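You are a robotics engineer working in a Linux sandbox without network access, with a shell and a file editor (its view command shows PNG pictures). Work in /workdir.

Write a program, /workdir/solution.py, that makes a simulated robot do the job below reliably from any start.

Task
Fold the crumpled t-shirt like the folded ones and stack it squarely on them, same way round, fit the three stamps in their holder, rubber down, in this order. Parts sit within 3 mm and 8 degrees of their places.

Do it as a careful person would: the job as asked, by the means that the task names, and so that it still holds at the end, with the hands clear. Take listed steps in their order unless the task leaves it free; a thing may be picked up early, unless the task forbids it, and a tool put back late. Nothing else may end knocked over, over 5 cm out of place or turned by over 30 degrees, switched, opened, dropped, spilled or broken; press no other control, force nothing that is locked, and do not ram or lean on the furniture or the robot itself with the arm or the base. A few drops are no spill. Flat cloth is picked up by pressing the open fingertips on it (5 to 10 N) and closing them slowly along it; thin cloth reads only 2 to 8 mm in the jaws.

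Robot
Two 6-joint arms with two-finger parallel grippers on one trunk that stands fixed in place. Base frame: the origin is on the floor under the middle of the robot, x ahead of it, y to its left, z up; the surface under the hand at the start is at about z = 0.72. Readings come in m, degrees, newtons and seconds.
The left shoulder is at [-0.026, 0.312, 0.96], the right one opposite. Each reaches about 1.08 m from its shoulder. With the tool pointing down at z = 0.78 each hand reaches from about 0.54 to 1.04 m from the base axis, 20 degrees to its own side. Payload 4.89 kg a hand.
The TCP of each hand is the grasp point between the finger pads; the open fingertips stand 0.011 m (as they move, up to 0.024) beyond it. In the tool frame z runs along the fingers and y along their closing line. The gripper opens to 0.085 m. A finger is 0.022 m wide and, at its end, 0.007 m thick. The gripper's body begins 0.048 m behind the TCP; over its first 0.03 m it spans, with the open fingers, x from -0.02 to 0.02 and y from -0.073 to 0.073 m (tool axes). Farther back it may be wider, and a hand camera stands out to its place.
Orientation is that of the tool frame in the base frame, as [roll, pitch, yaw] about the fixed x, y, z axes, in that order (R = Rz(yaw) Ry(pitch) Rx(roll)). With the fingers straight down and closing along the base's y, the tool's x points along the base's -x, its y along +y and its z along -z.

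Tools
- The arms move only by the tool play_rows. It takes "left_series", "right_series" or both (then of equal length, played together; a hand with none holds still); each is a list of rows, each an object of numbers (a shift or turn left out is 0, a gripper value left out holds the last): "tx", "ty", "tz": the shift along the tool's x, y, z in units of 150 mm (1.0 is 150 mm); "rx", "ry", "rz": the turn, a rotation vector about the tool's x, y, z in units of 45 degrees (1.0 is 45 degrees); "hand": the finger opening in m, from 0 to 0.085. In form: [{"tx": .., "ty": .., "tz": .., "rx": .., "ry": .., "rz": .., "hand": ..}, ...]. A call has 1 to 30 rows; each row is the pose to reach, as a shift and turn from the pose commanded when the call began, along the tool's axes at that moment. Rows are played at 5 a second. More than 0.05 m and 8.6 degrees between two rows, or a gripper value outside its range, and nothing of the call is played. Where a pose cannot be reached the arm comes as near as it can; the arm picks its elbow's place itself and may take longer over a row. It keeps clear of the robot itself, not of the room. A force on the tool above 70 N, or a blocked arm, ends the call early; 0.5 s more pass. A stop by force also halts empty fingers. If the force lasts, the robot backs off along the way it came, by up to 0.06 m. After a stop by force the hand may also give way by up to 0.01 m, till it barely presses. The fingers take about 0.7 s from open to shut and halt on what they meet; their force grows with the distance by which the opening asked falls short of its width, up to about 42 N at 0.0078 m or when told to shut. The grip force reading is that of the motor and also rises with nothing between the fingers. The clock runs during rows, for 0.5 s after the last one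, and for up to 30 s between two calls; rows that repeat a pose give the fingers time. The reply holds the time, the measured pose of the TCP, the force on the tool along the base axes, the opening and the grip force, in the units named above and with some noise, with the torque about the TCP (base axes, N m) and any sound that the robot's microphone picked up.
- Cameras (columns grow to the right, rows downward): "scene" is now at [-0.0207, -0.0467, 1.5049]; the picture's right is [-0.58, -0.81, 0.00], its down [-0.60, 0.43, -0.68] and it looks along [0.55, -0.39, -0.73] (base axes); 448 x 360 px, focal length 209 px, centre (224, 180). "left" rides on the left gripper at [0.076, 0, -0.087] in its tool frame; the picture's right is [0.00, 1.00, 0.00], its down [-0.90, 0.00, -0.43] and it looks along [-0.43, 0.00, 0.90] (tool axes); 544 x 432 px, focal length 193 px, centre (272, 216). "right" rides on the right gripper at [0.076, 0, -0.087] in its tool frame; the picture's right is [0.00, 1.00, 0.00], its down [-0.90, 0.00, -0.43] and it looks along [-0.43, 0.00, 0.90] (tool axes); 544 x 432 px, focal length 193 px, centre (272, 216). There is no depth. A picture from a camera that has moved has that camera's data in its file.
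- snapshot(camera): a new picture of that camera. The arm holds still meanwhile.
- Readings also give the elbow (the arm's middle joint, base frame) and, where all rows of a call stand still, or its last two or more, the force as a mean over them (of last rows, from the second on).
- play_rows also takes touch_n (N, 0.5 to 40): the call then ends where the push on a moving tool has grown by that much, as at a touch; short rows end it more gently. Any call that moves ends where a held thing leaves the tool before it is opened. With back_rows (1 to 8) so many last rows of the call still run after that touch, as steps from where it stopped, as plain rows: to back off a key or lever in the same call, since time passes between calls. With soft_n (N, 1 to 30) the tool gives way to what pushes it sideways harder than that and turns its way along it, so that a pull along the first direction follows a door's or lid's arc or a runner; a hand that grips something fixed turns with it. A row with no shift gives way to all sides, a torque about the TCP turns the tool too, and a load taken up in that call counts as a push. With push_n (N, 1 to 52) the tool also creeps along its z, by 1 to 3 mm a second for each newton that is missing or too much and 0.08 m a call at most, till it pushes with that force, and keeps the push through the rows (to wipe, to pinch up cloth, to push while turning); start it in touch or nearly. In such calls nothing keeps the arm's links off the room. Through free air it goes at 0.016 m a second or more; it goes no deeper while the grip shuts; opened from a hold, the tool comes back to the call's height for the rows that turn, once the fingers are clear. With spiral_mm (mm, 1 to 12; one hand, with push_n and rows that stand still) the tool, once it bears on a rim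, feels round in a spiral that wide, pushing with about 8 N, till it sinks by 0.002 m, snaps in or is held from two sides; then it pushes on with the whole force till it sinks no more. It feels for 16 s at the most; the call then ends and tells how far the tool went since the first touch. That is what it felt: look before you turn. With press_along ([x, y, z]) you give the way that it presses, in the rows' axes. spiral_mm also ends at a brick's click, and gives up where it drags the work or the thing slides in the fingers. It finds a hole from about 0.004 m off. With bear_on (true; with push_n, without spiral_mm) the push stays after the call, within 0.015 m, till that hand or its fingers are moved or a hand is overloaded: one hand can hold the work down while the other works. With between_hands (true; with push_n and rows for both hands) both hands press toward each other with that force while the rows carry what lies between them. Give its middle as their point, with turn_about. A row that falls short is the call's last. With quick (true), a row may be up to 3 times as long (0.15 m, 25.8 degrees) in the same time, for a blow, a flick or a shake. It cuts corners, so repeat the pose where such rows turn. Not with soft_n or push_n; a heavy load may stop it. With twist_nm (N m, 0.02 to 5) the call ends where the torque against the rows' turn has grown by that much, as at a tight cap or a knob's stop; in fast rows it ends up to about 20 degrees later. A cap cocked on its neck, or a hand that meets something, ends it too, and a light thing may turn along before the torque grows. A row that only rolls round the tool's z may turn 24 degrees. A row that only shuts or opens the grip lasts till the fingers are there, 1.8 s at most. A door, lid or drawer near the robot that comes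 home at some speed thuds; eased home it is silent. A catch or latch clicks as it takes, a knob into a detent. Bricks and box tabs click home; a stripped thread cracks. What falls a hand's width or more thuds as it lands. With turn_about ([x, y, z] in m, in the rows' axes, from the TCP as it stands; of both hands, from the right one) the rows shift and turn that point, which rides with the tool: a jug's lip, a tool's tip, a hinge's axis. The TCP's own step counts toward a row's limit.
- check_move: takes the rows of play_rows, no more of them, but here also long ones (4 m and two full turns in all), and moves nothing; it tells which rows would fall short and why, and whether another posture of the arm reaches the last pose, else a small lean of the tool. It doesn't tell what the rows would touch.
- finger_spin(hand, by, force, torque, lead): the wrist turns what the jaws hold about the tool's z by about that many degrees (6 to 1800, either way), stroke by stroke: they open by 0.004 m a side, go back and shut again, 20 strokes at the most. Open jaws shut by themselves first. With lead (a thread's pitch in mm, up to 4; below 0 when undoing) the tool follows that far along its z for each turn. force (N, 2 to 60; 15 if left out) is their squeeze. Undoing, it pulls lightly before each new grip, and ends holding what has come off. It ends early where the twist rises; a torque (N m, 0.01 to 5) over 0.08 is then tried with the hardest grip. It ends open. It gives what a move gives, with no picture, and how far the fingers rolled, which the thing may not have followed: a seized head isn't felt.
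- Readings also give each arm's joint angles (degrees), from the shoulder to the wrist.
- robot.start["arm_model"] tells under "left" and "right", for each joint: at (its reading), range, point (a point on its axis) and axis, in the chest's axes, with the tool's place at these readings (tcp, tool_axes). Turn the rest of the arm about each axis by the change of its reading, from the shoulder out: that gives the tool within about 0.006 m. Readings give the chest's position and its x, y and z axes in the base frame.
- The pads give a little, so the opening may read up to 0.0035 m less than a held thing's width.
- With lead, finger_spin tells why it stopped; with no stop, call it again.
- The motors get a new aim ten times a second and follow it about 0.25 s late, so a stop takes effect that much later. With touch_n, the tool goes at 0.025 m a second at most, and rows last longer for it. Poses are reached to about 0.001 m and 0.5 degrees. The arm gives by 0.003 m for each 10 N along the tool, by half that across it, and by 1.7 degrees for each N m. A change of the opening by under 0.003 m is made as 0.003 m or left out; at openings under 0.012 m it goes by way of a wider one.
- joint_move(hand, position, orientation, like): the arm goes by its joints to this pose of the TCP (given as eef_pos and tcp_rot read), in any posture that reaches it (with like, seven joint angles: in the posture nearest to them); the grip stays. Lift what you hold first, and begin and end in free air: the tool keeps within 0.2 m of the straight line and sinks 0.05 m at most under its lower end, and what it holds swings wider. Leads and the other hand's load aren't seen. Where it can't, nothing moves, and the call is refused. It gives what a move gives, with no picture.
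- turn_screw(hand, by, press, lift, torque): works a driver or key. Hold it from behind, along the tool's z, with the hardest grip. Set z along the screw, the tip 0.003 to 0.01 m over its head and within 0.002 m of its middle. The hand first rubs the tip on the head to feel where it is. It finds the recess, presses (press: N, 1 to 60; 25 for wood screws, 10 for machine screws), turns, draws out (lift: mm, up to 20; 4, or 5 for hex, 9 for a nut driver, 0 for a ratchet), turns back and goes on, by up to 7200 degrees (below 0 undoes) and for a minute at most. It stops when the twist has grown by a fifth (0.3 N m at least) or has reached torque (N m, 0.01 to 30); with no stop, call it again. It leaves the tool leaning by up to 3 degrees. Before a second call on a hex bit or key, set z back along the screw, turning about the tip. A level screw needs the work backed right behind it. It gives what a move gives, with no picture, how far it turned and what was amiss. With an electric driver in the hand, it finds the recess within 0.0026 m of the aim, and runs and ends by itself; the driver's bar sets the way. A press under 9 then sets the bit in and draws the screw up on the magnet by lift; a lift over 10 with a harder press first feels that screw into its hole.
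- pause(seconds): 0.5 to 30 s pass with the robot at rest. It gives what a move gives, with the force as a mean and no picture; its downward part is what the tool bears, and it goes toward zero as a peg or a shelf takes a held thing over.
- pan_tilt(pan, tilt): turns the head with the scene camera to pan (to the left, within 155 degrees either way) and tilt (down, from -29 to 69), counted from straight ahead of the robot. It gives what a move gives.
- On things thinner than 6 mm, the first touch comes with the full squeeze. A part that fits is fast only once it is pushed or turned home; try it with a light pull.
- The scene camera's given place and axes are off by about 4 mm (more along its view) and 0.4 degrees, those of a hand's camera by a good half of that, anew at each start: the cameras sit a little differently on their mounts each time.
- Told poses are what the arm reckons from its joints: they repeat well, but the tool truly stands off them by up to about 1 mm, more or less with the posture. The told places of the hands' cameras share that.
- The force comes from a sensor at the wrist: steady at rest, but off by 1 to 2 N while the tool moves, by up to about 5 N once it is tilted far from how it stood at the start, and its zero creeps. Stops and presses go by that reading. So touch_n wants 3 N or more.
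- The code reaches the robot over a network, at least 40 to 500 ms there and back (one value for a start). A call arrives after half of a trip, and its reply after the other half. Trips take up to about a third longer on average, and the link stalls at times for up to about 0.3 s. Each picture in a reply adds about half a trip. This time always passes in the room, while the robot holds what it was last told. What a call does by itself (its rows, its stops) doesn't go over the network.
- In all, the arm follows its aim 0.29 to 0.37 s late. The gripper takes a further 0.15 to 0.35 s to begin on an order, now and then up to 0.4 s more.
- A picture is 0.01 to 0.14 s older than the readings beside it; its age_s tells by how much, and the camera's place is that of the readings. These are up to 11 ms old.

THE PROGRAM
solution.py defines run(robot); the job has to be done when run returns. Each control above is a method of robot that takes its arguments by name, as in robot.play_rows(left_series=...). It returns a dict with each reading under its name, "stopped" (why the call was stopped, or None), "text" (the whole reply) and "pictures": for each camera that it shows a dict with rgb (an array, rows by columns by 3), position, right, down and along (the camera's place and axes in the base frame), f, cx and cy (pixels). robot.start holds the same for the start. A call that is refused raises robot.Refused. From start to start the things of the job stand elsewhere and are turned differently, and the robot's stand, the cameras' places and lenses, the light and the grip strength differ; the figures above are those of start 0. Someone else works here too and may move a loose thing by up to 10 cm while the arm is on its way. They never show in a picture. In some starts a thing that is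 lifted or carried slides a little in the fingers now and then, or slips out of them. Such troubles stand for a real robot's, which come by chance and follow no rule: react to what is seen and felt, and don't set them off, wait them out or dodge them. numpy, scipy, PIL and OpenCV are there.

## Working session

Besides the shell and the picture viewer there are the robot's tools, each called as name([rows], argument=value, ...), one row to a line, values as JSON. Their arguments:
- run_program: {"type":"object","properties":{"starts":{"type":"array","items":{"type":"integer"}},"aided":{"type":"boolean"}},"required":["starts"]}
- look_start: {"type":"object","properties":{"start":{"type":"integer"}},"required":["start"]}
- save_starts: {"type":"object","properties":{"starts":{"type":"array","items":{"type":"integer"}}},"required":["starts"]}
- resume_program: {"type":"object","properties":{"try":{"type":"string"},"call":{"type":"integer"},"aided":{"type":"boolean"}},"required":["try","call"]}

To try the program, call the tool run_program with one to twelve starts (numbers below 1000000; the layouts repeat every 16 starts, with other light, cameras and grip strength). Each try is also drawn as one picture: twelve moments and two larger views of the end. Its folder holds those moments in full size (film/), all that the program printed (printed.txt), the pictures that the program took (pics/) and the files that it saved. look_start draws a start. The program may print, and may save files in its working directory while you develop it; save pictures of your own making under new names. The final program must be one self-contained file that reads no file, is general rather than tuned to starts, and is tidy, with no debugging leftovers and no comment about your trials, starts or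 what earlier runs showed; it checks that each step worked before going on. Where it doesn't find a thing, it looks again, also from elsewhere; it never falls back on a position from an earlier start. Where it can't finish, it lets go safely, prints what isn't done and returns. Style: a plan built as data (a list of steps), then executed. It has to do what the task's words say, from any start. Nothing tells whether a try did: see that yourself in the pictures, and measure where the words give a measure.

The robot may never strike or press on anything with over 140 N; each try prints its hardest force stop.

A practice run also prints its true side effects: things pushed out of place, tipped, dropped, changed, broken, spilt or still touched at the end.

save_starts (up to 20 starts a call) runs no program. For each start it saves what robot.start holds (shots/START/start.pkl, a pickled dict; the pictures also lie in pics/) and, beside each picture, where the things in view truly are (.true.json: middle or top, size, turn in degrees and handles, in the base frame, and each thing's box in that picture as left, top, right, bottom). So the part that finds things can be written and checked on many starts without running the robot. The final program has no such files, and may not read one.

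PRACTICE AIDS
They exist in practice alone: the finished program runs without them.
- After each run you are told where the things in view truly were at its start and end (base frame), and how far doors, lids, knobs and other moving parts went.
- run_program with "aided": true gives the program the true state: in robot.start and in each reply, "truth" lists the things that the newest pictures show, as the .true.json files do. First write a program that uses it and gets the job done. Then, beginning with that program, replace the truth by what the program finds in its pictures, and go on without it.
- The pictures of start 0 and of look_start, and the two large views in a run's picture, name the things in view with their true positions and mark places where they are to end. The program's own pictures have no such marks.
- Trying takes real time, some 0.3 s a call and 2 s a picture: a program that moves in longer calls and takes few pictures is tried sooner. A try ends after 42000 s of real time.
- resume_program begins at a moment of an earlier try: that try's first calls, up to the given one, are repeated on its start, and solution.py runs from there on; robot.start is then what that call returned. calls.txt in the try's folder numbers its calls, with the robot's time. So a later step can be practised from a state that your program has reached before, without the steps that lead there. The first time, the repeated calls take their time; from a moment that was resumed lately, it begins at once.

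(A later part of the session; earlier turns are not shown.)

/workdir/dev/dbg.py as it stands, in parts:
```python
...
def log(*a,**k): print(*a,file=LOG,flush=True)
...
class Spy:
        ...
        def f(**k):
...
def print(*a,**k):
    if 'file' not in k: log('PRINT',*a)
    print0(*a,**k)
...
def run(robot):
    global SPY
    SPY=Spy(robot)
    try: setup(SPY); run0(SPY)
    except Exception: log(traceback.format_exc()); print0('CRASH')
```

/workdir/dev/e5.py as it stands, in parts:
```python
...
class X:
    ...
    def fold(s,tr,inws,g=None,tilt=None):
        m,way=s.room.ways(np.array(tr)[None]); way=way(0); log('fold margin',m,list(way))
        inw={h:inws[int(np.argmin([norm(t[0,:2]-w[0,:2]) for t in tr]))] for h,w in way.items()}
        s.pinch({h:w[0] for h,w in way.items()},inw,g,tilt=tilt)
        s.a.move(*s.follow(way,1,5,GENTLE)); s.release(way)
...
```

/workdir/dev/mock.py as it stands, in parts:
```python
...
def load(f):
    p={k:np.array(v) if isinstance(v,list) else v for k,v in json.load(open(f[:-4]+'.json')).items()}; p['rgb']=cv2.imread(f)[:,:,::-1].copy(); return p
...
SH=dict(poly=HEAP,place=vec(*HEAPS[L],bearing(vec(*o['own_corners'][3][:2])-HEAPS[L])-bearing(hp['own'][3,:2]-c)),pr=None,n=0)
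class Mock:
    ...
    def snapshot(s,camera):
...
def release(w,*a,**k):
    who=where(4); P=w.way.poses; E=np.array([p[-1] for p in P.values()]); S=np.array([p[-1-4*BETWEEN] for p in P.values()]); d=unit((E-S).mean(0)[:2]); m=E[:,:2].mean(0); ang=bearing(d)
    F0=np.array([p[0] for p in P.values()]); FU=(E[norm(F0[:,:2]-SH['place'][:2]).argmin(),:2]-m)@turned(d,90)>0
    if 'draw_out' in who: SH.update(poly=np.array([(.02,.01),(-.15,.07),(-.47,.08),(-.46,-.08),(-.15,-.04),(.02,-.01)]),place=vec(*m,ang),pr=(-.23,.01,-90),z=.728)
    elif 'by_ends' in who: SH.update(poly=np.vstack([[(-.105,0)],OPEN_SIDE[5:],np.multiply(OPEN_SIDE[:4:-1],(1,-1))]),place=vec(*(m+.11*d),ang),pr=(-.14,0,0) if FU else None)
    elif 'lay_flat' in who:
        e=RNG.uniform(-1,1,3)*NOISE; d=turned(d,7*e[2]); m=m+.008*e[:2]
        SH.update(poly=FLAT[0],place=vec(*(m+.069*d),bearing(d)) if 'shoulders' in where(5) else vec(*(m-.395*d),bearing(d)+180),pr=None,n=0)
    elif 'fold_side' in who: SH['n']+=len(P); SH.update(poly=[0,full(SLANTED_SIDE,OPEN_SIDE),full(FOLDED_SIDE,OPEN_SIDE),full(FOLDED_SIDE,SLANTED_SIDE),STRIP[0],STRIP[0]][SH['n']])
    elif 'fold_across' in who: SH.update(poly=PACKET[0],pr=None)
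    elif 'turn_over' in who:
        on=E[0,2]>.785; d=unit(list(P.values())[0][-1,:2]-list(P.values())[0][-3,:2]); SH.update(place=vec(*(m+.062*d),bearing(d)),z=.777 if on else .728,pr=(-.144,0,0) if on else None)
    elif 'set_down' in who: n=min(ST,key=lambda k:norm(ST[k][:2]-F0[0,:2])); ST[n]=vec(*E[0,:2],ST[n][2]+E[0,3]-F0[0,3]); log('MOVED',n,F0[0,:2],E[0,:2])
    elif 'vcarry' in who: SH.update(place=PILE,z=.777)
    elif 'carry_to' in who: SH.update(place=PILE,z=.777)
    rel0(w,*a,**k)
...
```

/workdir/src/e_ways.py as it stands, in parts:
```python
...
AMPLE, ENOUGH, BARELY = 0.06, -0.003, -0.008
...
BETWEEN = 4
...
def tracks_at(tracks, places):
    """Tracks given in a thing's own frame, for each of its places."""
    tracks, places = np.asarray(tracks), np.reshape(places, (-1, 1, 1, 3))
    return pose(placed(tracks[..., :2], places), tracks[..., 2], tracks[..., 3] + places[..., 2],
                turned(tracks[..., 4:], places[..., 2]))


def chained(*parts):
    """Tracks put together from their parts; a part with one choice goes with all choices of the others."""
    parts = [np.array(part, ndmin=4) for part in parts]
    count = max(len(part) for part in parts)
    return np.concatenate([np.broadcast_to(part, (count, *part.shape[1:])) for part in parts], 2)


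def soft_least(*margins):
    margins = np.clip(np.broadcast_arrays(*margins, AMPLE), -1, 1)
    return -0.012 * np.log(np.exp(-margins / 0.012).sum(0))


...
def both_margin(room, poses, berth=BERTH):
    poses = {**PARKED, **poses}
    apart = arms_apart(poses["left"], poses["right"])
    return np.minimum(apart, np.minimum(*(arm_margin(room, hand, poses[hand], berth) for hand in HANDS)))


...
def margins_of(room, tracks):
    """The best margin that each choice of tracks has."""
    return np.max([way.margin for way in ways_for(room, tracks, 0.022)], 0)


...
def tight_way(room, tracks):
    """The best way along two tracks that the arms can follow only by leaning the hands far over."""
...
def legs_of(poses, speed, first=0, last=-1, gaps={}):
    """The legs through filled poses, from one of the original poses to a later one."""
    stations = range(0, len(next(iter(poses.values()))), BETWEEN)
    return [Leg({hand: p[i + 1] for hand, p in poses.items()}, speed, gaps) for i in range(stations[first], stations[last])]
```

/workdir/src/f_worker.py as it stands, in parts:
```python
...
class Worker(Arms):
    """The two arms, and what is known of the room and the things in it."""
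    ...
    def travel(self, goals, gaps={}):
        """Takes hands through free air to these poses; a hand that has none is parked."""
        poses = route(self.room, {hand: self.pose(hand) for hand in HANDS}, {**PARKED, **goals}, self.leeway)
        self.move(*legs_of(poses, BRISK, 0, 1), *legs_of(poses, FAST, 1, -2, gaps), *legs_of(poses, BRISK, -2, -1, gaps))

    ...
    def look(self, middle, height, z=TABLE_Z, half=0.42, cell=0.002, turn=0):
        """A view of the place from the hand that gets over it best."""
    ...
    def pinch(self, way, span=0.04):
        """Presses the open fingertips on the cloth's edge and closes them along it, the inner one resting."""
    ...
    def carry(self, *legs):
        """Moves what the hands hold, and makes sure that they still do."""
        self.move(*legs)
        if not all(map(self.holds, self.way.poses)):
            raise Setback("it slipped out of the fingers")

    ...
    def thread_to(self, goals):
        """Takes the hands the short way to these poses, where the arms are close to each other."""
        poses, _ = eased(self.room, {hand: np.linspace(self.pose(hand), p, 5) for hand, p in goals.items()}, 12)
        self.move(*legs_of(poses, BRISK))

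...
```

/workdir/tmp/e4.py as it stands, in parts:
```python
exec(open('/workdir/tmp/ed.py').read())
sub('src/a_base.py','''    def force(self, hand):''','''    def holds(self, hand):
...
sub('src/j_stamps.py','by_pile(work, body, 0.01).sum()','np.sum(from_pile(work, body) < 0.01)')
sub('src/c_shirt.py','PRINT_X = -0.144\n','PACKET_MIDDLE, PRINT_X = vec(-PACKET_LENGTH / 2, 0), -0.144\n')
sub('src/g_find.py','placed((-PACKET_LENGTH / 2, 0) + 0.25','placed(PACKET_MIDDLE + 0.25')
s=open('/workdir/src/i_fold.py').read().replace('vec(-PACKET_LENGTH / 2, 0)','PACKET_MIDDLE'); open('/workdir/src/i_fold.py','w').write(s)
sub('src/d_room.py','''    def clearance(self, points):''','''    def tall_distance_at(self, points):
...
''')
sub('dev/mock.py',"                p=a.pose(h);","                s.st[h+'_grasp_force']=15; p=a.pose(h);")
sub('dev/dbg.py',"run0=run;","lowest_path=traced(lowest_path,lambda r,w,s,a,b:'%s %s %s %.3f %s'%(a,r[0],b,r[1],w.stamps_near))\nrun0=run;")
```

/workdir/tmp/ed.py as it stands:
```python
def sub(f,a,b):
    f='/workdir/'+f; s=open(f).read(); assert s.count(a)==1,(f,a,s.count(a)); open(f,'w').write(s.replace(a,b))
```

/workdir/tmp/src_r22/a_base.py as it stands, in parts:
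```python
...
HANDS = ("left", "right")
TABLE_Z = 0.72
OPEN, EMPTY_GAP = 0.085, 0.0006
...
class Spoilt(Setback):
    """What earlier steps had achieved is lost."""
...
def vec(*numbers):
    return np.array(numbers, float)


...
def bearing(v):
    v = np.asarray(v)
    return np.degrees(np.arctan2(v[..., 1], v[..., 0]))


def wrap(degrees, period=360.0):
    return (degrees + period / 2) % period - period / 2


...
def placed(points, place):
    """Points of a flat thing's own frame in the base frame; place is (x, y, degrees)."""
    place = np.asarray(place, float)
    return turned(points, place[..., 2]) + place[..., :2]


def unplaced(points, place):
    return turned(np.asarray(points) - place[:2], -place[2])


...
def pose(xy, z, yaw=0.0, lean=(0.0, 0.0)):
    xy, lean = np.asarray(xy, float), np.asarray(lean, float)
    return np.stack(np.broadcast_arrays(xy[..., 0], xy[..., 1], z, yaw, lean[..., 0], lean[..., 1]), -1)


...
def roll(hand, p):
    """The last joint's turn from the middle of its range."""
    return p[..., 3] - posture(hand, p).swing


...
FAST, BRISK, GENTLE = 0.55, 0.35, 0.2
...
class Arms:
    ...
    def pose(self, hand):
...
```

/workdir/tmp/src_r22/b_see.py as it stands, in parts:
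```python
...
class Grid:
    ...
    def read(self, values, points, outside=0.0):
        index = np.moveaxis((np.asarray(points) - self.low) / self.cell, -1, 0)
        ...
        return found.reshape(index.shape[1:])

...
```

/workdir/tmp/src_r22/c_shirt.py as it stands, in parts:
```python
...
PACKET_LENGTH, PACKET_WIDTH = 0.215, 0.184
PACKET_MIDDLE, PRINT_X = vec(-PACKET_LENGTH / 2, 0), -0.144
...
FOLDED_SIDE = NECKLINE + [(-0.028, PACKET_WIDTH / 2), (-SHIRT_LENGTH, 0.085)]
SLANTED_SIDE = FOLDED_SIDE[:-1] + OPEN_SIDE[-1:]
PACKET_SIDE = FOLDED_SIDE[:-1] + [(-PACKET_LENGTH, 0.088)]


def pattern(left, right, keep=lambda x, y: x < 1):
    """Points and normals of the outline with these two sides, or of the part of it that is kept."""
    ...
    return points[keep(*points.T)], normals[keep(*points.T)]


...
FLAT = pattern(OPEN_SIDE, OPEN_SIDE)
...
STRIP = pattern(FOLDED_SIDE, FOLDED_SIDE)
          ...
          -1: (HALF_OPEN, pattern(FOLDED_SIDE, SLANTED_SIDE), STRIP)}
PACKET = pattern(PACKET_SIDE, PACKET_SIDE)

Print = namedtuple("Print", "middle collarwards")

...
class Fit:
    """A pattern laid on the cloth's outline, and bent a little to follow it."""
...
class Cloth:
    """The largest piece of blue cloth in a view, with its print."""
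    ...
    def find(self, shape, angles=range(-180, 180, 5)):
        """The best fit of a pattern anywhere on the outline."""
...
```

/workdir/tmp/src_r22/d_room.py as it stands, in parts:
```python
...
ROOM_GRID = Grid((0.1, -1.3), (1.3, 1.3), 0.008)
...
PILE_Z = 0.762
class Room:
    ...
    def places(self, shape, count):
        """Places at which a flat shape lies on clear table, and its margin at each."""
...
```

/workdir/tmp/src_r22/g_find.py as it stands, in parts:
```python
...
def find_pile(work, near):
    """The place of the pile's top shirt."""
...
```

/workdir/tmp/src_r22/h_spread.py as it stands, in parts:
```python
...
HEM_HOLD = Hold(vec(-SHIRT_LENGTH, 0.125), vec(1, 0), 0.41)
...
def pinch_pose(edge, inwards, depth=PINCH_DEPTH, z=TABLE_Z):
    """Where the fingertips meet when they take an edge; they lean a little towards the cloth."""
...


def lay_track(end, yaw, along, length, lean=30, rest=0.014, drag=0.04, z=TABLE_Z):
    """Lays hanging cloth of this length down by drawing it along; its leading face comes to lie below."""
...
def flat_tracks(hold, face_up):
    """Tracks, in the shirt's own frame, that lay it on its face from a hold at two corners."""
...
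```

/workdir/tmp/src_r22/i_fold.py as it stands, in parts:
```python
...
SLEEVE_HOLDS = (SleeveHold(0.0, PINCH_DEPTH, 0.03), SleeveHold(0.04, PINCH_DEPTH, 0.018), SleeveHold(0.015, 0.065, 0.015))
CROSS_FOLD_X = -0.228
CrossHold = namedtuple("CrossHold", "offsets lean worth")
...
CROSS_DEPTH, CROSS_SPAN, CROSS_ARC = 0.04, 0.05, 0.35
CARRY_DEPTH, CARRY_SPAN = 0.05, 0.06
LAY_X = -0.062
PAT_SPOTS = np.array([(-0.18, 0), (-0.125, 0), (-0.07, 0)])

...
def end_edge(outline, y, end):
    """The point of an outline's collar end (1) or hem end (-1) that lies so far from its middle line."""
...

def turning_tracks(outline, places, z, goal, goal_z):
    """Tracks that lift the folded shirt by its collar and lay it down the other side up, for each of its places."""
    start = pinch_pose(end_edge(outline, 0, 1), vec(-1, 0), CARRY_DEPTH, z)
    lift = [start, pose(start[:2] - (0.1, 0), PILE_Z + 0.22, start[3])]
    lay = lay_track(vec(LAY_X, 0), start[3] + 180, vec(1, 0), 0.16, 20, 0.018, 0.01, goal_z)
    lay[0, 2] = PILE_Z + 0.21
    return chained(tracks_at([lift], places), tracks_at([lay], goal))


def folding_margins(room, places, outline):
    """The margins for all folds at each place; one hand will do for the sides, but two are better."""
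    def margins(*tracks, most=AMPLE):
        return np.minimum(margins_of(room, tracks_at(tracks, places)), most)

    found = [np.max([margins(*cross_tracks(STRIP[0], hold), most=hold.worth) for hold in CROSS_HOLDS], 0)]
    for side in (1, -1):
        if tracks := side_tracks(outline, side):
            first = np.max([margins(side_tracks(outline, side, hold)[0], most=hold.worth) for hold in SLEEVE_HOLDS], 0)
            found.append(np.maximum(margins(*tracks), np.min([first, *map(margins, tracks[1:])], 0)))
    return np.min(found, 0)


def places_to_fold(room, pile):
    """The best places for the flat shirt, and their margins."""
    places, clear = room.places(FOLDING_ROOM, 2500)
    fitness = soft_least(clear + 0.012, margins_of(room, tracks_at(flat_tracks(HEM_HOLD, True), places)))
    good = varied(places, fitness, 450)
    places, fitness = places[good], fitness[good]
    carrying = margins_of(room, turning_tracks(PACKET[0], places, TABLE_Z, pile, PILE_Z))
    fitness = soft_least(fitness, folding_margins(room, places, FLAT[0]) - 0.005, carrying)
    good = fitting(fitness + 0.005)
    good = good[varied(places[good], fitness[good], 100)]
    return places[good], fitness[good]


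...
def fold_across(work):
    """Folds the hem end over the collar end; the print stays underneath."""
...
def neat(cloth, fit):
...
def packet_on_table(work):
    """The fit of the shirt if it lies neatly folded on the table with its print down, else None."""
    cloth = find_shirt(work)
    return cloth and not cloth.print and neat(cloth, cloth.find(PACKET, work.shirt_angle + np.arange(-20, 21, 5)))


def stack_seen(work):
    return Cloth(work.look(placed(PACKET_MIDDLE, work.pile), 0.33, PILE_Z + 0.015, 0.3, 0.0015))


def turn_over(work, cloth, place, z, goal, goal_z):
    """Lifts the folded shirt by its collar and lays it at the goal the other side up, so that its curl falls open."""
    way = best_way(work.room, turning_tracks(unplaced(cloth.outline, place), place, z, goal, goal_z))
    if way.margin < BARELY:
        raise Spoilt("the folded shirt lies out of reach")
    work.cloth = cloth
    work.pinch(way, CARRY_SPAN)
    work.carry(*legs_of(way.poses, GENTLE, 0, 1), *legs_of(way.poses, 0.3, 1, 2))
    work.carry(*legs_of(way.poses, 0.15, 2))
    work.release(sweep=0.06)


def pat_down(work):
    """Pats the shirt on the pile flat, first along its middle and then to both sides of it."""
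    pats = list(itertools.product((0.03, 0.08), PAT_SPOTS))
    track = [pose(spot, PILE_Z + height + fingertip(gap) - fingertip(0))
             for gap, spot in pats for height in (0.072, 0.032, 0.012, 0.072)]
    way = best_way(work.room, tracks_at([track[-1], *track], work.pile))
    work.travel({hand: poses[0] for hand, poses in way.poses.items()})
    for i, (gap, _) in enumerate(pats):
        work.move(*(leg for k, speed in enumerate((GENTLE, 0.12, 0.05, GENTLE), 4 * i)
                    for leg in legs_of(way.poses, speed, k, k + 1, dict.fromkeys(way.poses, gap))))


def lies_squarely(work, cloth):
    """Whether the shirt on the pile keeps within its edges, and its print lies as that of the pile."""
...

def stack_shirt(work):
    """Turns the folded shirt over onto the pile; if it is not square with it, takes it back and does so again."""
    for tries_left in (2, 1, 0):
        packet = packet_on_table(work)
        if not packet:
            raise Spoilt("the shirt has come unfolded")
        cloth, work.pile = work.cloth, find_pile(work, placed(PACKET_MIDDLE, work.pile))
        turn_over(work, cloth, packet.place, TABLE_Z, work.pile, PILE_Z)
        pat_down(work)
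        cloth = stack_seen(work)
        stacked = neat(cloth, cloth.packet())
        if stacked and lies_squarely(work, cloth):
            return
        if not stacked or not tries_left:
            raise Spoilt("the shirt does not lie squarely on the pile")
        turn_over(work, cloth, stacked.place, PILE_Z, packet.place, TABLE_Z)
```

View /workdir/runs/023_start65/film.png

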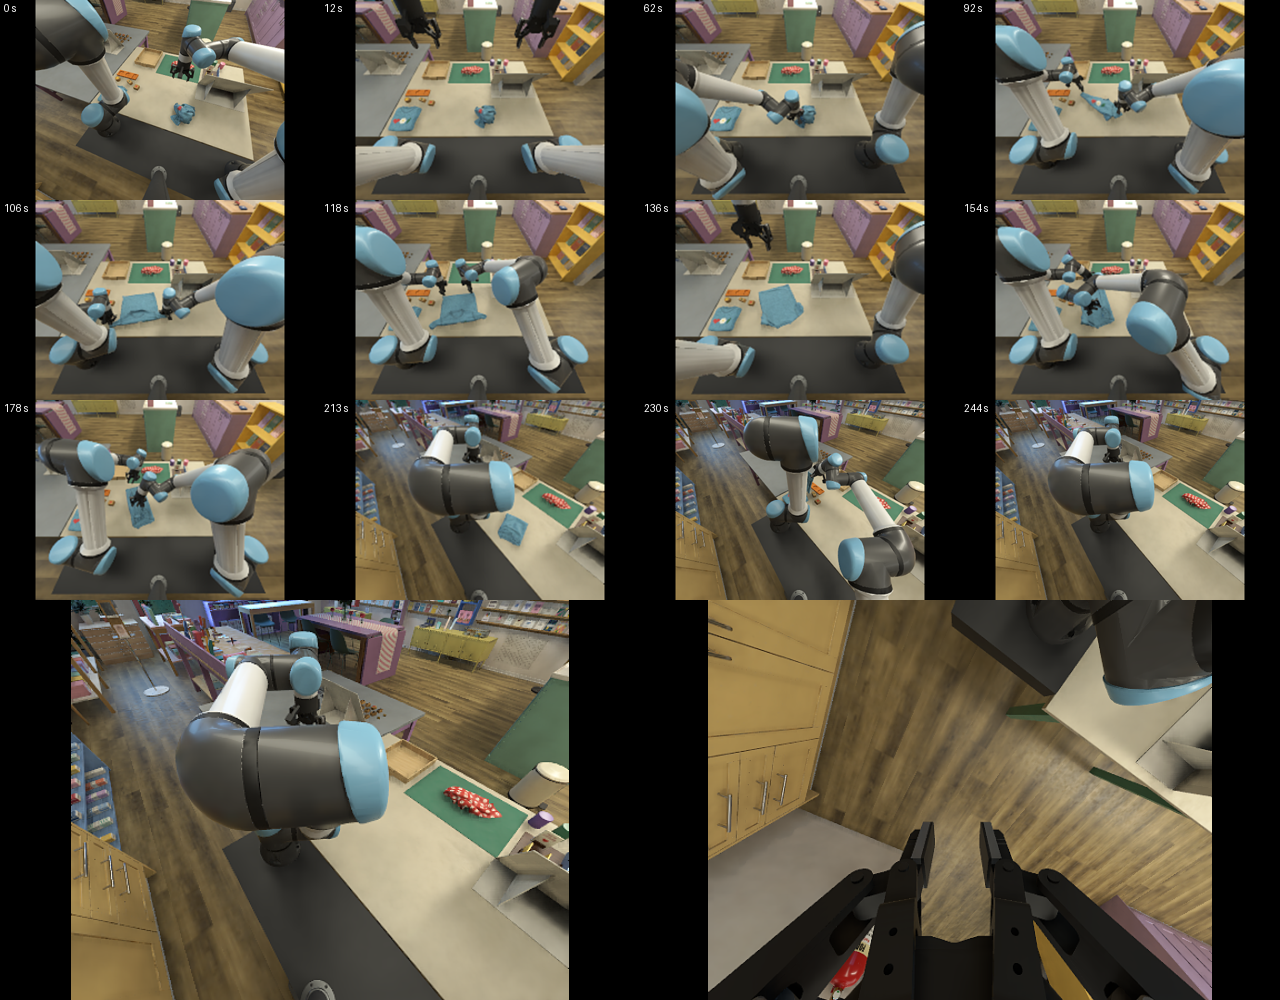

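```bash
cd /workdir && python - <<'E'
exec(open('/workdir/tmp/ed.py').read())
import re
s=open('src/i_fold.py').read()
a=s.index('def turning_tracks'); b=s.index('def folding_margins')
s=s[:a]+'''def lifting_tracks(outline):
    """Tracks that lift the folded shirt by the two corners of its fold."""
    starts = [pinch_pose(end_edge(outline, y, -1), vec(1, 0)) for y in (CARRY_Y, -CARRY_Y)]
    return [[start, pose(start[:2] + (0.1, 0), PILE_Z + HANGING_LENGTH + 0.04, start[3])] for start in starts]


def stacking_tracks():
    """Tracks, in the pile's frame, that lay the hanging shirt down from the collar to the fold, the other side up."""
    return [lay_track(vec(LAY_X, y), 90, vec(-1, 0), HANGING_LENGTH, 20, 0.022, 0.02, PILE_Z) for y in (-CARRY_Y, CARRY_Y)]


'''+s[b:]
a=s.index('def stack_seen'); b=s.index('def pat_down')
s=s[:a]+'''def stack_seen(work):
    return Cloth(work.look(placed(PACKET_MIDDLE, work.pile), 0.33, PILE_Z + 0.02, 0.3, 0.0015))


def turn_onto_pile(work, place):
    """Lifts the folded shirt with both hands and lays it on the pile, print up."""
    cloth, work.pile = work.cloth, find_pile(work, placed(PACKET_MIDDLE, work.pile))
    lift = tracks_at(lifting_tracks(unplaced(cloth.outline, place)), place)
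    way = tight_way(work.room, chained(lift, tracks_at(stacking_tracks(), work.pile)))
    if way.margin < BARELY:
        raise Spoilt("the folded shirt lies out of reach")
    work.pinch(way, CROSS_SPAN)
    work.carry(*legs_of(way.poses, GENTLE, 0, 1), *legs_of(way.poses, 0.3, 1, 2))
    work.carry(*legs_of(way.poses, 0.15, 2))
    work.release(sweep=0.04)
    work.thread_to({hand: p[2 * BETWEEN] for hand, p in way.poses.items()})


'''+s[b:]
a=s.index('def stack_shirt')
s=s[:a]+'''def stack_shirt(work):
    packet = packet_on_table(work)
    if not packet:
        raise Spoilt("the shirt has come unfolded")
    turn_onto_pile(work, packet.place)
    pat_down(work)
    cloth = stack_seen(work)
    if not neat(cloth, cloth.packet()) or not lies_squarely(work, cloth):
        raise Spoilt("the shirt does not lie squarely on the pile")
'''
s=s.replace('''CARRY_DEPTH, CARRY_SPAN = 0.05, 0.06
LAY_X = -0.062
''','''CARRY_Y, HANGING_LENGTH, LAY_X = 0.075, 0.175, -0.19
''').replace('CROSS_FOLD_X = -0.228','CROSS_FOLD_X = -0.206')
s=s.replace('''    carrying = margins_of(room, turning_tracks(PACKET[0], places, TABLE_Z, pile, PILE_Z))
    fitness = soft_least(fitness, folding_margins(room, places, FLAT[0]) - 0.005, carrying)
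''','''    lifting = margins_of(room, tracks_at(lifting_tracks(DOUBLED[0]), places))
    fitness = soft_least(fitness, folding_margins(room, places, FLAT[0]) - 0.005, lifting)
''').replace('''    fitness = soft_least(clear + 0.012, margins_of(room, tracks_at(flat_tracks(HEM_HOLD, True), places)))
''','''    turning = 0.001 * (100 - abs(wrap(places[:, 2] + 180 - pile[2])))
    fitness = soft_least(clear + 0.012, turning, margins_of(room, tracks_at(flat_tracks(HEM_HOLD, True), places)))
''').replace('cloth.find(PACKET, work.shirt_angle','cloth.find(DOUBLED, work.shirt_angle')
open('src/i_fold.py','w').write(s)
sub('src/c_shirt.py','''PACKET = pattern(PACKET_SIDE, PACKET_SIDE)
''','''PACKET = pattern(PACKET_SIDE, PACKET_SIDE)
DOUBLED = pattern(DOUBLED_SIDE, DOUBLED_SIDE)
''')
sub('src/c_shirt.py','''PACKET_SIDE = FOLDED_SIDE[:-1] + [(-PACKET_LENGTH, 0.088)]
''','''PACKET_SIDE = FOLDED_SIDE[:-1] + [(-PACKET_LENGTH, 0.088)]
DOUBLED_SIDE = [(-0.004, 0.0), (-0.004, 0.06), (-0.012, 0.09), (-0.2, PACKET_WIDTH / 2)]
''')
sub('dev/mock.py',"SH.update(poly=PACKET[0],pr=None)","SH.update(poly=DOUBLED[0],pr=None)")
sub('dev/mock.py',"    elif 'set_down' in who:","    elif 'turn_onto' in who: SH.update(poly=PACKET[0],place=PILE,z=.782,pr=(-.144,0,0))\n    elif 'set_down' in who:")
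E
cat > dev/see.py <<'E'

def seen(work,tag,target,z1):
    c=Cloth(work.look(placed(PACKET_MIDDLE,target),0.3,z1+.02,0.19,0.0015)); sh=SPY.true['blue t-shirt']; f=c.packet() or Fit(c,DOUBLED,target)
    o=unplaced(c.outline,target); log('SEEN',SPY.n,tag,target.round(4).tolist(),z1,'x %.3f %.3f y %.3f %.3f'%(o[:,0].min(),o[:,0].max(),o[:,1].min(),o[:,1].max()),'thick %.0f'%((sh['top_z']-z1)*1000),'share %.2f'%(f.share if f else 0))
    log('   corners',unplaced(np.array(sh['corners'])[:,:2],target).round(3).tolist(),'neck',unplaced(sh['neck'][:2],target),round(sh['neck'][2]-z1,3),'print',c.print and (unplaced(c.print.middle,target),round(wrap(bearing(c.print.collarwards)-target[2]))))
    return c,f
def peek(work):
    ch=[]
    for hand,side,lean in itertools.product(HANDS,(1,-1),(55,45)):
        p=tracks_at([[pose((-.11,-.14*side),.875,90*side,(0,lean*side))]],work.pile)[0,0,0]; p[3]-=360*np.round(roll(hand,p)/360)
        ch.append((min(both_margin(work.room,{hand:p}),.03)+.00001*lean,hand,p))
    m,hand,p=max(ch,key=lambda c:c[0])
    if m>0: work.travel({hand:p},{hand:OPEN}); work.snapshot(hand)
def restore(s):
    import pickle
    st=pickle.load(open(f'/workdir/tmp/state{s}.pkl','rb')); room=object.__new__(globals().get('Room0',Room)); room.__dict__=st['room']|{'grid':ROOM_GRID}
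    return room,st
def resumed(robot,S):
    work=Worker(robot); work.room,st=restore(S); work.balances=st['balances']; work.pile=st['pile']; home=st['home']
    work.shirt_angle=home[2]; work.shirt_near=placed(vec(-.2,0),home); return work
E
cat > dev/e17.py <<'E'

CAP=60
def run0(robot):
    work=resumed(robot,65); fold_across(work); place=packet_on_table(work).place; seen(work,'folded',place,TABLE_Z)
    turn_onto_pile(work,place); seen(work,'laid',work.pile,PILE_Z); peek(work)
    pat_down(work); seen(work,'pats',work.pile,PILE_Z); peek(work)
E
sh dev/build.sh dev/dbg.py dev/see.py dev/e17.py && cat > dev/mock2.py <<'E'
# kinematic dry run of a resume experiment
import sys; sys.argv=['x','1']
exec(open('/workdir/dev/mock.py').read().split('t=time.time(); run(')[0])
SH.update(poly=STRIP[0],place=restore(65)[1]['home'])
m=Mock(); run(m); print0(open('log.txt').read()[-4500:])
E
python dev/mock2.py | cut -c1-170
```

```text
2060 solution.py
7 fold_over left=13 right=13 real 0 t 16.6  l [0.2792, 0.1927, 0.7645] F[0.0, 0.0, 0.0] g0.004/15 r [0.3279, 0.0553, 0.764] F[0.0, 0.0, 0.0] g0.004/15
8 release left=6 right=6 real 0 t 18.8  l [0.2575, 0.1814, 0.8537] F[0.0, 0.0, 0.0] g0.03/15 r [0.304, 0.042, 0.8524] F[0.0, 0.0, 0.0] g0.03/15
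9 look left=16 right=16 real 0 t 23.0  l [0.3797, 0.1541, 1.258] F[0.0, 0.0, 0.0] g0.085/15 r [0.02, -0.77, 1.2] F[0.0, 0.0, 0.0] g0.03/15
10 snap left find_shirt-look 0.21 0.838
  # packet_on_table find ['DOUBLED'] 1.00 [   0.278    0.117 -160.089] area 0.26 print False cpu 0.2
  # packet_on_table find ['DOUBLED'] 1.00 [   0.278    0.117 -160.089] area 0.26 print False cpu 0.2
11 look left=4 right=4 real 0 t 24.8  l [0.379, 0.1539, 1.04] F[0.0, 0.0, 0.0] g0.085/15 r [0.02, -0.77, 1.2] F[0.0, 0.0, 0.0] g0.03/15
12 snap left seen-look 0.21 0.838
  # seen packet None cpu 0.0
SEEN 12 folded [0.278, 0.1173, -160.0893] 0.72 x -0.197 -0.006 y -0.091 0.088 thick 118 share 1.00
   corners [[-0.121, 0.142], [0.029, 0.09], [0.067, 0.22], [-0.076, 0.295]] neck [-0.072  0.18 ] 0.007 print None
13 look left=6 right=6 real 0 t 27.0  l [0.336, 0.603, 1.088] F[0.0, 0.0, 0.0] g0.085/15 r [0.02, -0.77, 1.2] F[0.0, 0.0, 0.0] g0.03/15
14 snap left find_pile-look 0.21 0.838
  # find_pile packet 1.00 [0.44  0.605 0.985] area 0.0366 cpu 0.0
15 pinch left=18 right=18 real 0 t 31.6  l [0.437, 0.2561, 0.7958] F[0.0, 0.0, 0.0] g0.05/15 r [0.4899, 0.1124, 0.7958] F[0.0, 0.0, 0.0] g0.05/15
16 pinch left=4 right=4 real 0 t 33.4  l [0.437, 0.2561, 0.7458] F[0.0, 0.0, 0.0] g0.05/15 r [0.4899, 0.1124, 0.7458] F[0.0, 0.0, 0.0] g0.05/15
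17 snap right pinch-check_cloth_unmoved 0.21 0.838
18 pinch left=8 right=8 push_=6 real 0 t 36.0  l [0.4134, 0.2479, 0.7458] F[0.0, 0.0, 0.0] g0.004/15 r [0.4664, 0.1038, 0.7458] F[0.0, 0.0, 0.0] g0.004/15
19 carry left=17 right=17 real 0 t 40.4  l [0.4434, 0.6795, 1.001] F[0.0, 0.0, 0.0] g0.004/15 r [0.4442, 0.5155, 0.9962] F[0.0, 0.0, 0.0] g0.004/15
20 carry left=11 right=11 real 0 t 43.6  l [0.2467, 0.6764, 0.8079] F[0.0, 0.0, 0.0] g0.004/15 r [0.2639, 0.5152, 0.8008] F[0.0, 0.0, 0.0] g0.004/15
21 release left=6 right=6 real 0 t 45.8  l [0.2409, 0.6704, 0.8955] F[0.0, 0.0, 0.0] g0.03/15 r [0.275, 0.4971, 0.8771] F[0.0, 0.0, 0.0] g0.03/15
22 thread_to left=5 right=5 real 0 t 47.8  l [0.4434, 0.6795, 1.001] F[0.0, 0.0, 0.0] g0.03/15 r [0.4442, 0.5155, 0.9962] F[0.0, 0.0, 0.0] g0.03/15
23 look left=21 right=21 real 0 t 53.0  l [0.3322, 0.6028, 1.082] F[0.0, 0.0, 0.0] g0.085/15 r [0.02, -0.77, 1.2] F[0.0, 0.0, 0.0] g0.03/15
24 snap left seen-look 0.21 0.838
  # seen packet 1.00 [0.44  0.605 1.17 ] area 0.0366 cpu 0.0
SEEN 24 laid [0.4396, 0.6047, 0.9848] 0.762 x -0.216 -0.001 y -0.091 0.092 thick 76 share 1.00
   corners [[-0.01, -0.58], [-0.169, -0.579], [-0.162, -0.714], [-0.002, -0.739]] neck [-0.043 -0.631] -0.035 print (array([-0.144,  0.   ]), 0)
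25 peek left=15 right=15 real 0 t 57.0  l [0.3321, 0.4628, 0.875] F[0.0, 0.0, 0.0] g0.085/15 r [0.02, -0.77, 1.2] F[0.0, 0.0, 0.0] g0.03/15
26 snap left peek 0.21 0.838
  # pat_down best_way 0.018 lnear@3.0:18,lself@3.0:69 {'left': ([0.37, 0.6, 0.85, 0.98], [0.37, 0.6, 0.85, 0.98, 0.0, 0.0])} cpu 0.1
27 pat_down left=10 right=10 real 0 t 60.0  l [0.3697, 0.6035, 0.847] F[0.0, 0.0, 0.0] g0.085/15 r [0.02, -0.77, 1.2] F[0.0, 0.0, 0.0] g0.03/15
28 pat_down left=10 real 0 t 63.0  l [0.2597, 0.6016, 0.8574] F[0.0, 0.0, 0.0] g0.03/15
29 pat_down left=8 real 0 t 65.6  l [0.3147, 0.6025, 0.8574] F[0.0, 0.0, 0.0] g0.03/15
30 pat_down left=8 real 0 t 68.2  l [0.3697, 0.6035, 0.8574] F[0.0, 0.0, 0.0] g0.03/15
31 pat_down left=10 real 0 t 71.2  l [0.2597, 0.6016, 0.847] F[0.0, 0.0, 0.0] g0.08/15
32 pat_down left=8 real 0 t 73.8  l [0.3147, 0.6025, 0.847] F[0.0, 0.0, 0.0] g0.08/15
33 pat_down left=8 real 0 t 76.4  l [0.3697, 0.6035, 0.847] F[0.0, 0.0, 0.0] g0.08/15
34 look left=4 right=4 real 0 t 78.2  l [0.3322, 0.6028, 1.082] F[0.0, 0.0, 0.0] g0.085/15 r [0.02, -0.77, 1.2] F[0.0, 0.0, 0.0] g0.03/15
35 snap left seen-look 0.21 0.838
  # seen packet 1.00 [0.44  0.605 1.17 ] area 0.0366 cpu 0.0
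SEEN 35 pats [0.4396, 0.6047, 0.9848] 0.762 x -0.216 -0.001 y -0.091 0.092 thick 76 share 1.00
   corners [[-0.01, -0.58], [-0.169, -0.579], [-0.162, -0.714], [-0.002, -0.739]] neck [-0.043 -0.631] -0.035 print (array([-0.144,  0.   ]), 0)
36 peek left=15 right=15 real 0 t 82.2  l [0.3321, 0.4628, 0.875] F[0.0, 0.0, 0.0] g0.085/15 r [0.02, -0.77, 1.2] F[0.0, 0.0, 0.0] g0.03/15
37 snap left peek 0.21 0.838
```

resume_program(try="022_start65", call=63, aided=true)

```text
start 65: the program ran to its end; ended at 275 s after 37 calls; force stops 0; side effects: none; picture: runs/024_start65/film.png
truly, at the start (base frame, m): blue t-shirt middle [0.362, -0.058, 0.755], its own corners (two of the hem, then the upper outer ends) [[0.321, -0.079, 0.723], [0.362, -0.072, 0.721], [0.43, -0.11, 0.721], [0.308, 0.031, 0.721]], the middle of its top edge [0.407, -0.027, 0.727], 21% lying open; square stamp middle [0.479, 0.431, 0.736], turned 176.0 degrees; round stamp middle [0.515, 0.659, 0.736], turned -97.0 degrees; oblong stamp middle [0.515, 0.524, 0.736], turned 156.0 degrees; folded blue t-shirt middle [0.333, 0.603, 0.751], turned -89.0 degrees; folded blue t-shirt middle [0.344, 0.596, 0.73], turned -91.0 degrees
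truly, at the end (base frame, m): blue t-shirt middle [0.319, 0.608, 0.776], its own corners (two of the hem, then the upper outer ends) [[0.397, 0.665, 0.772], [0.398, 0.529, 0.778], [0.335, 0.579, 0.766], [0.363, 0.67, 0.771]], the middle of its top edge [0.427, 0.584, 0.763], 28% lying open; square stamp middle [0.479, 0.431, 0.736], turned 176.0 degrees; round stamp middle [0.515, 0.659, 0.736], turned -97.0 degrees; oblong stamp middle [0.515, 0.524, 0.736], turned 156.0 degrees; folded blue t-shirt middle [0.333, 0.603, 0.751], turned -89.0 degrees; folded blue t-shirt middle [0.344, 0.596, 0.73], turned -91.0 degrees
```

```bash
cd /workdir && cut -c1-220 runs/024_start65/log.txt | grep -v "snap\|look "; N=3 PACK=1 python dev/res.py 24 && echo built
```

```text
  # packet_on_table find ['DOUBLED'] 0.75 [   0.489    0.189 -160.431] area 0.54 print False cpu 0.2
  # shirt_as find ['STRIP'] 1.00 [   0.272    0.114 -160.816] area 0.54 print False cpu 0.4
  # first_with_room best_way 0.018 lself@4.0:18,lnear@3.0:25 {'right': ([0.67, 0.18, 0.75, 109.18], [0.31, 0.05, 0.76, 110.01, 12.16, 10.7]), 'left': ([0.62, 0.31, 0.75, -70.82], [0.27, 0.19, 0.76, -71.69, 6.14, 10.3])} 
3 pinch left=20 right=20 real 16 t 190.8  l [0.6411, 0.3131, 0.7953] F[-1.0, -0.7, -0.1] g0.0504/0.1 r [0.6924, 0.1861, 0.797] F[0.2, 0.0, -0.1] g0.0504/0.0
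4 pinch left=4 right=4 real 16 t 192.4  l [0.642, 0.3153, 0.7457] F[-0.6, -1.1, 0.6] g0.0504/0.3 r [0.6887, 0.1883, 0.7461] F[-0.1, 0.1, 0.1] g0.0504/0.6
6 pinch left=8 right=8 push_=6 real 84 t 196.2  l [0.6183, 0.3073, 0.7472] F[-1.1, -0.9, 7.0] g0.0041/35.1 r [0.6657, 0.1804, 0.7476] F[0.5, 0.4, 6.3] g0.0048/21.7
7 fold_over left=14 right=14 real 90 t 199.7  l [0.2707, 0.1859, 0.7642] F[0.3, -1.9, 0.9] g0.0041/34.9 r [0.312, 0.0492, 0.7642] F[0.7, 3.2, -0.2] g0.0043/21.7
8 release left=6 right=6 real 61 t 202.5  l [0.2511, 0.1715, 0.8536] F[-0.5, 0.2, 0.2] g0.03/0.1 r [0.2879, 0.0368, 0.8528] F[1.2, 2.0, -0.4] g0.0305/0.1
  # packet_on_table find ['DOUBLED'] 0.99 [   0.262    0.125 -166.274] area 0.28 print False cpu 0.2
  # packet_on_table find ['DOUBLED'] 0.99 [   0.262    0.125 -166.274] area 0.28 print False cpu 0.3
  # seen packet None cpu 0.0
SEEN 12 folded [0.2618, 0.125, -166.2739] 0.72 x -0.213 0.006 y -0.105 0.096 thick 38 share 0.99
   corners [[-0.191, -0.103], [0.005, -0.067], [0.001, 0.093], [-0.21, 0.083]] neck [-0.015  0.006] 0.002 print None
  # find_pile packet 1.00 [0.444 0.604 0.705] area 0.0352 cpu 0.0
15 pinch left=18 right=18 real 23 t 222.3  l [0.4345, 0.2463, 0.794] F[-0.4, -0.7, 0.6] g0.0504/0.1 r [0.4848, 0.0996, 0.7943] F[0.2, 0.3, -0.2] g0.0504/0.0
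16 pinch left=4 right=4 real 20 t 223.8  l [0.4357, 0.2455, 0.7472] F[-0.1, -0.1, 6.2] g0.0509/0.8 r [0.4851, 0.1005, 0.7468] F[0.1, 0.5, 4.7] g0.0509/0.9
18 pinch left=8 right=8 push_=6 real 71 t 226.3  l [0.4125, 0.2403, 0.7517] F[1.3, -1.3, 6.5] g0.0053/34.9 r [0.4623, 0.095, 0.7505] F[2.3, 1.8, 6.4] g0.0055/35.0
19 carry left=16 right=16 real 133 t 231.1  l [0.45, 0.6782, 1.0012] F[-0.9, -2.5, 0.0] g0.0053/34.9 r [0.4459, 0.5157, 0.9933] F[2.7, 5.4, -0.5] g0.0053/34.8
20 carry left=11 right=11 real 90 t 234.2  l [0.2488, 0.6774, 0.8092] F[0.1, -1.9, 1.0] g0.0053/34.7 r [0.2682, 0.5167, 0.8005] F[2.3, 3.5, -1.5] g0.0053/35.2
21 release left=7 right=7 real 55 t 238.0  l [0.2411, 0.6729, 0.8958] F[-0.3, -1.5, 0.0] g0.0307/0.0 r [0.2778, 0.5012, 0.8783] F[1.3, 1.3, -1.7] g0.0312/0.0
22 thread_to left=5 right=5 real 4 t 240.2  l [0.4482, 0.6781, 1.0016] F[-0.7, -0.8, -0.1] g0.0312/0.0 r [0.4476, 0.5152, 0.9964] F[2.6, 4.2, -0.6] g0.0312/0.0
  # seen packet 0.92 [ 0.44   0.586 -9.06 ] area 0.0379 cpu 0.0
SEEN 24 laid [0.4435, 0.6041, 0.7045] 0.762 x -0.217 -0.004 y -0.107 0.109 thick 43 share 0.92
   corners [[-0.209, 0.102], [-0.21, -0.079], [-0.045, -0.104], [-0.015, 0.077]] neck [-0.02  -0.019] 0.001 print (array([-0.13 , -0.001]), -12)
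25 peek left=15 right=15 real 12 t 250.3  l [0.3352, 0.4622, 0.8754] F[-0.5, 0.0, 1.0] g0.0852/0.0 r [0.0198, -0.77, 1.2004] F[-0.1, 0.2, -0.2] g0.0312/0.0
  # pat_down best_way 0.021 lnear@3.0:21,lself@3.0:72 {'left': ([0.37, 0.6, 0.85, 0.7], [0.37, 0.6, 0.85, 0.7, 0.0, 0.0])} cpu 0.1
27 pat_down left=10 right=10 real 8 t 254.2  l [0.373, 0.6032, 0.8482] F[-0.4, -0.7, 1.0] g0.0852/0.1 r [0.0196, -0.7701, 1.2003] F[0.1, -0.2, -0.8] g0.0312/0.1
28 pat_down left=10 real 25 t 256.9  l [0.2639, 0.6022, 0.8572] F[-0.5, -1.0, 0.3] g0.0295/0.1
29 pat_down left=8 real 19 t 259.2  l [0.3186, 0.6023, 0.8575] F[0.0, -0.8, 0.6] g0.0295/0.0
30 pat_down left=8 real 21 t 261.6  l [0.373, 0.6037, 0.8574] F[0.0, -0.6, 0.3] g0.0295/0.0
31 pat_down left=10 real 24 t 264.3  l [0.2642, 0.6023, 0.8472] F[-0.3, -0.4, 0.3] g0.0804/0.0
32 pat_down left=8 real 23 t 266.6  l [0.3181, 0.6022, 0.8472] F[0.0, -0.5, 0.2] g0.0804/0.1
33 pat_down left=8 real 25 t 268.9  l [0.374, 0.6036, 0.8464] F[-0.2, -1.1, -0.2] g0.0804/0.0
  # seen packet 0.92 [ 0.439  0.586 -9.451] area 0.0385 cpu 0.0
SEEN 35 pats [0.4435, 0.6041, 0.7045] 0.762 x -0.222 -0.002 y -0.107 0.108 thick 42 share 0.92
   corners [[-0.21, 0.102], [-0.213, -0.079], [-0.045, -0.104], [-0.019, 0.082]] neck [-0.017 -0.02 ] 0.001 print (array([-0.131, -0.003]), -13)
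36 peek left=15 right=15 real 12 t 275.1  l [0.3341, 0.462, 0.8759] F[-0.5, 0.3, 0.8] g0.0852/0.0 r [0.019, -0.7701, 1.2] F[0.3, 0.2, -0.3] g0.0312/0.1
built
```

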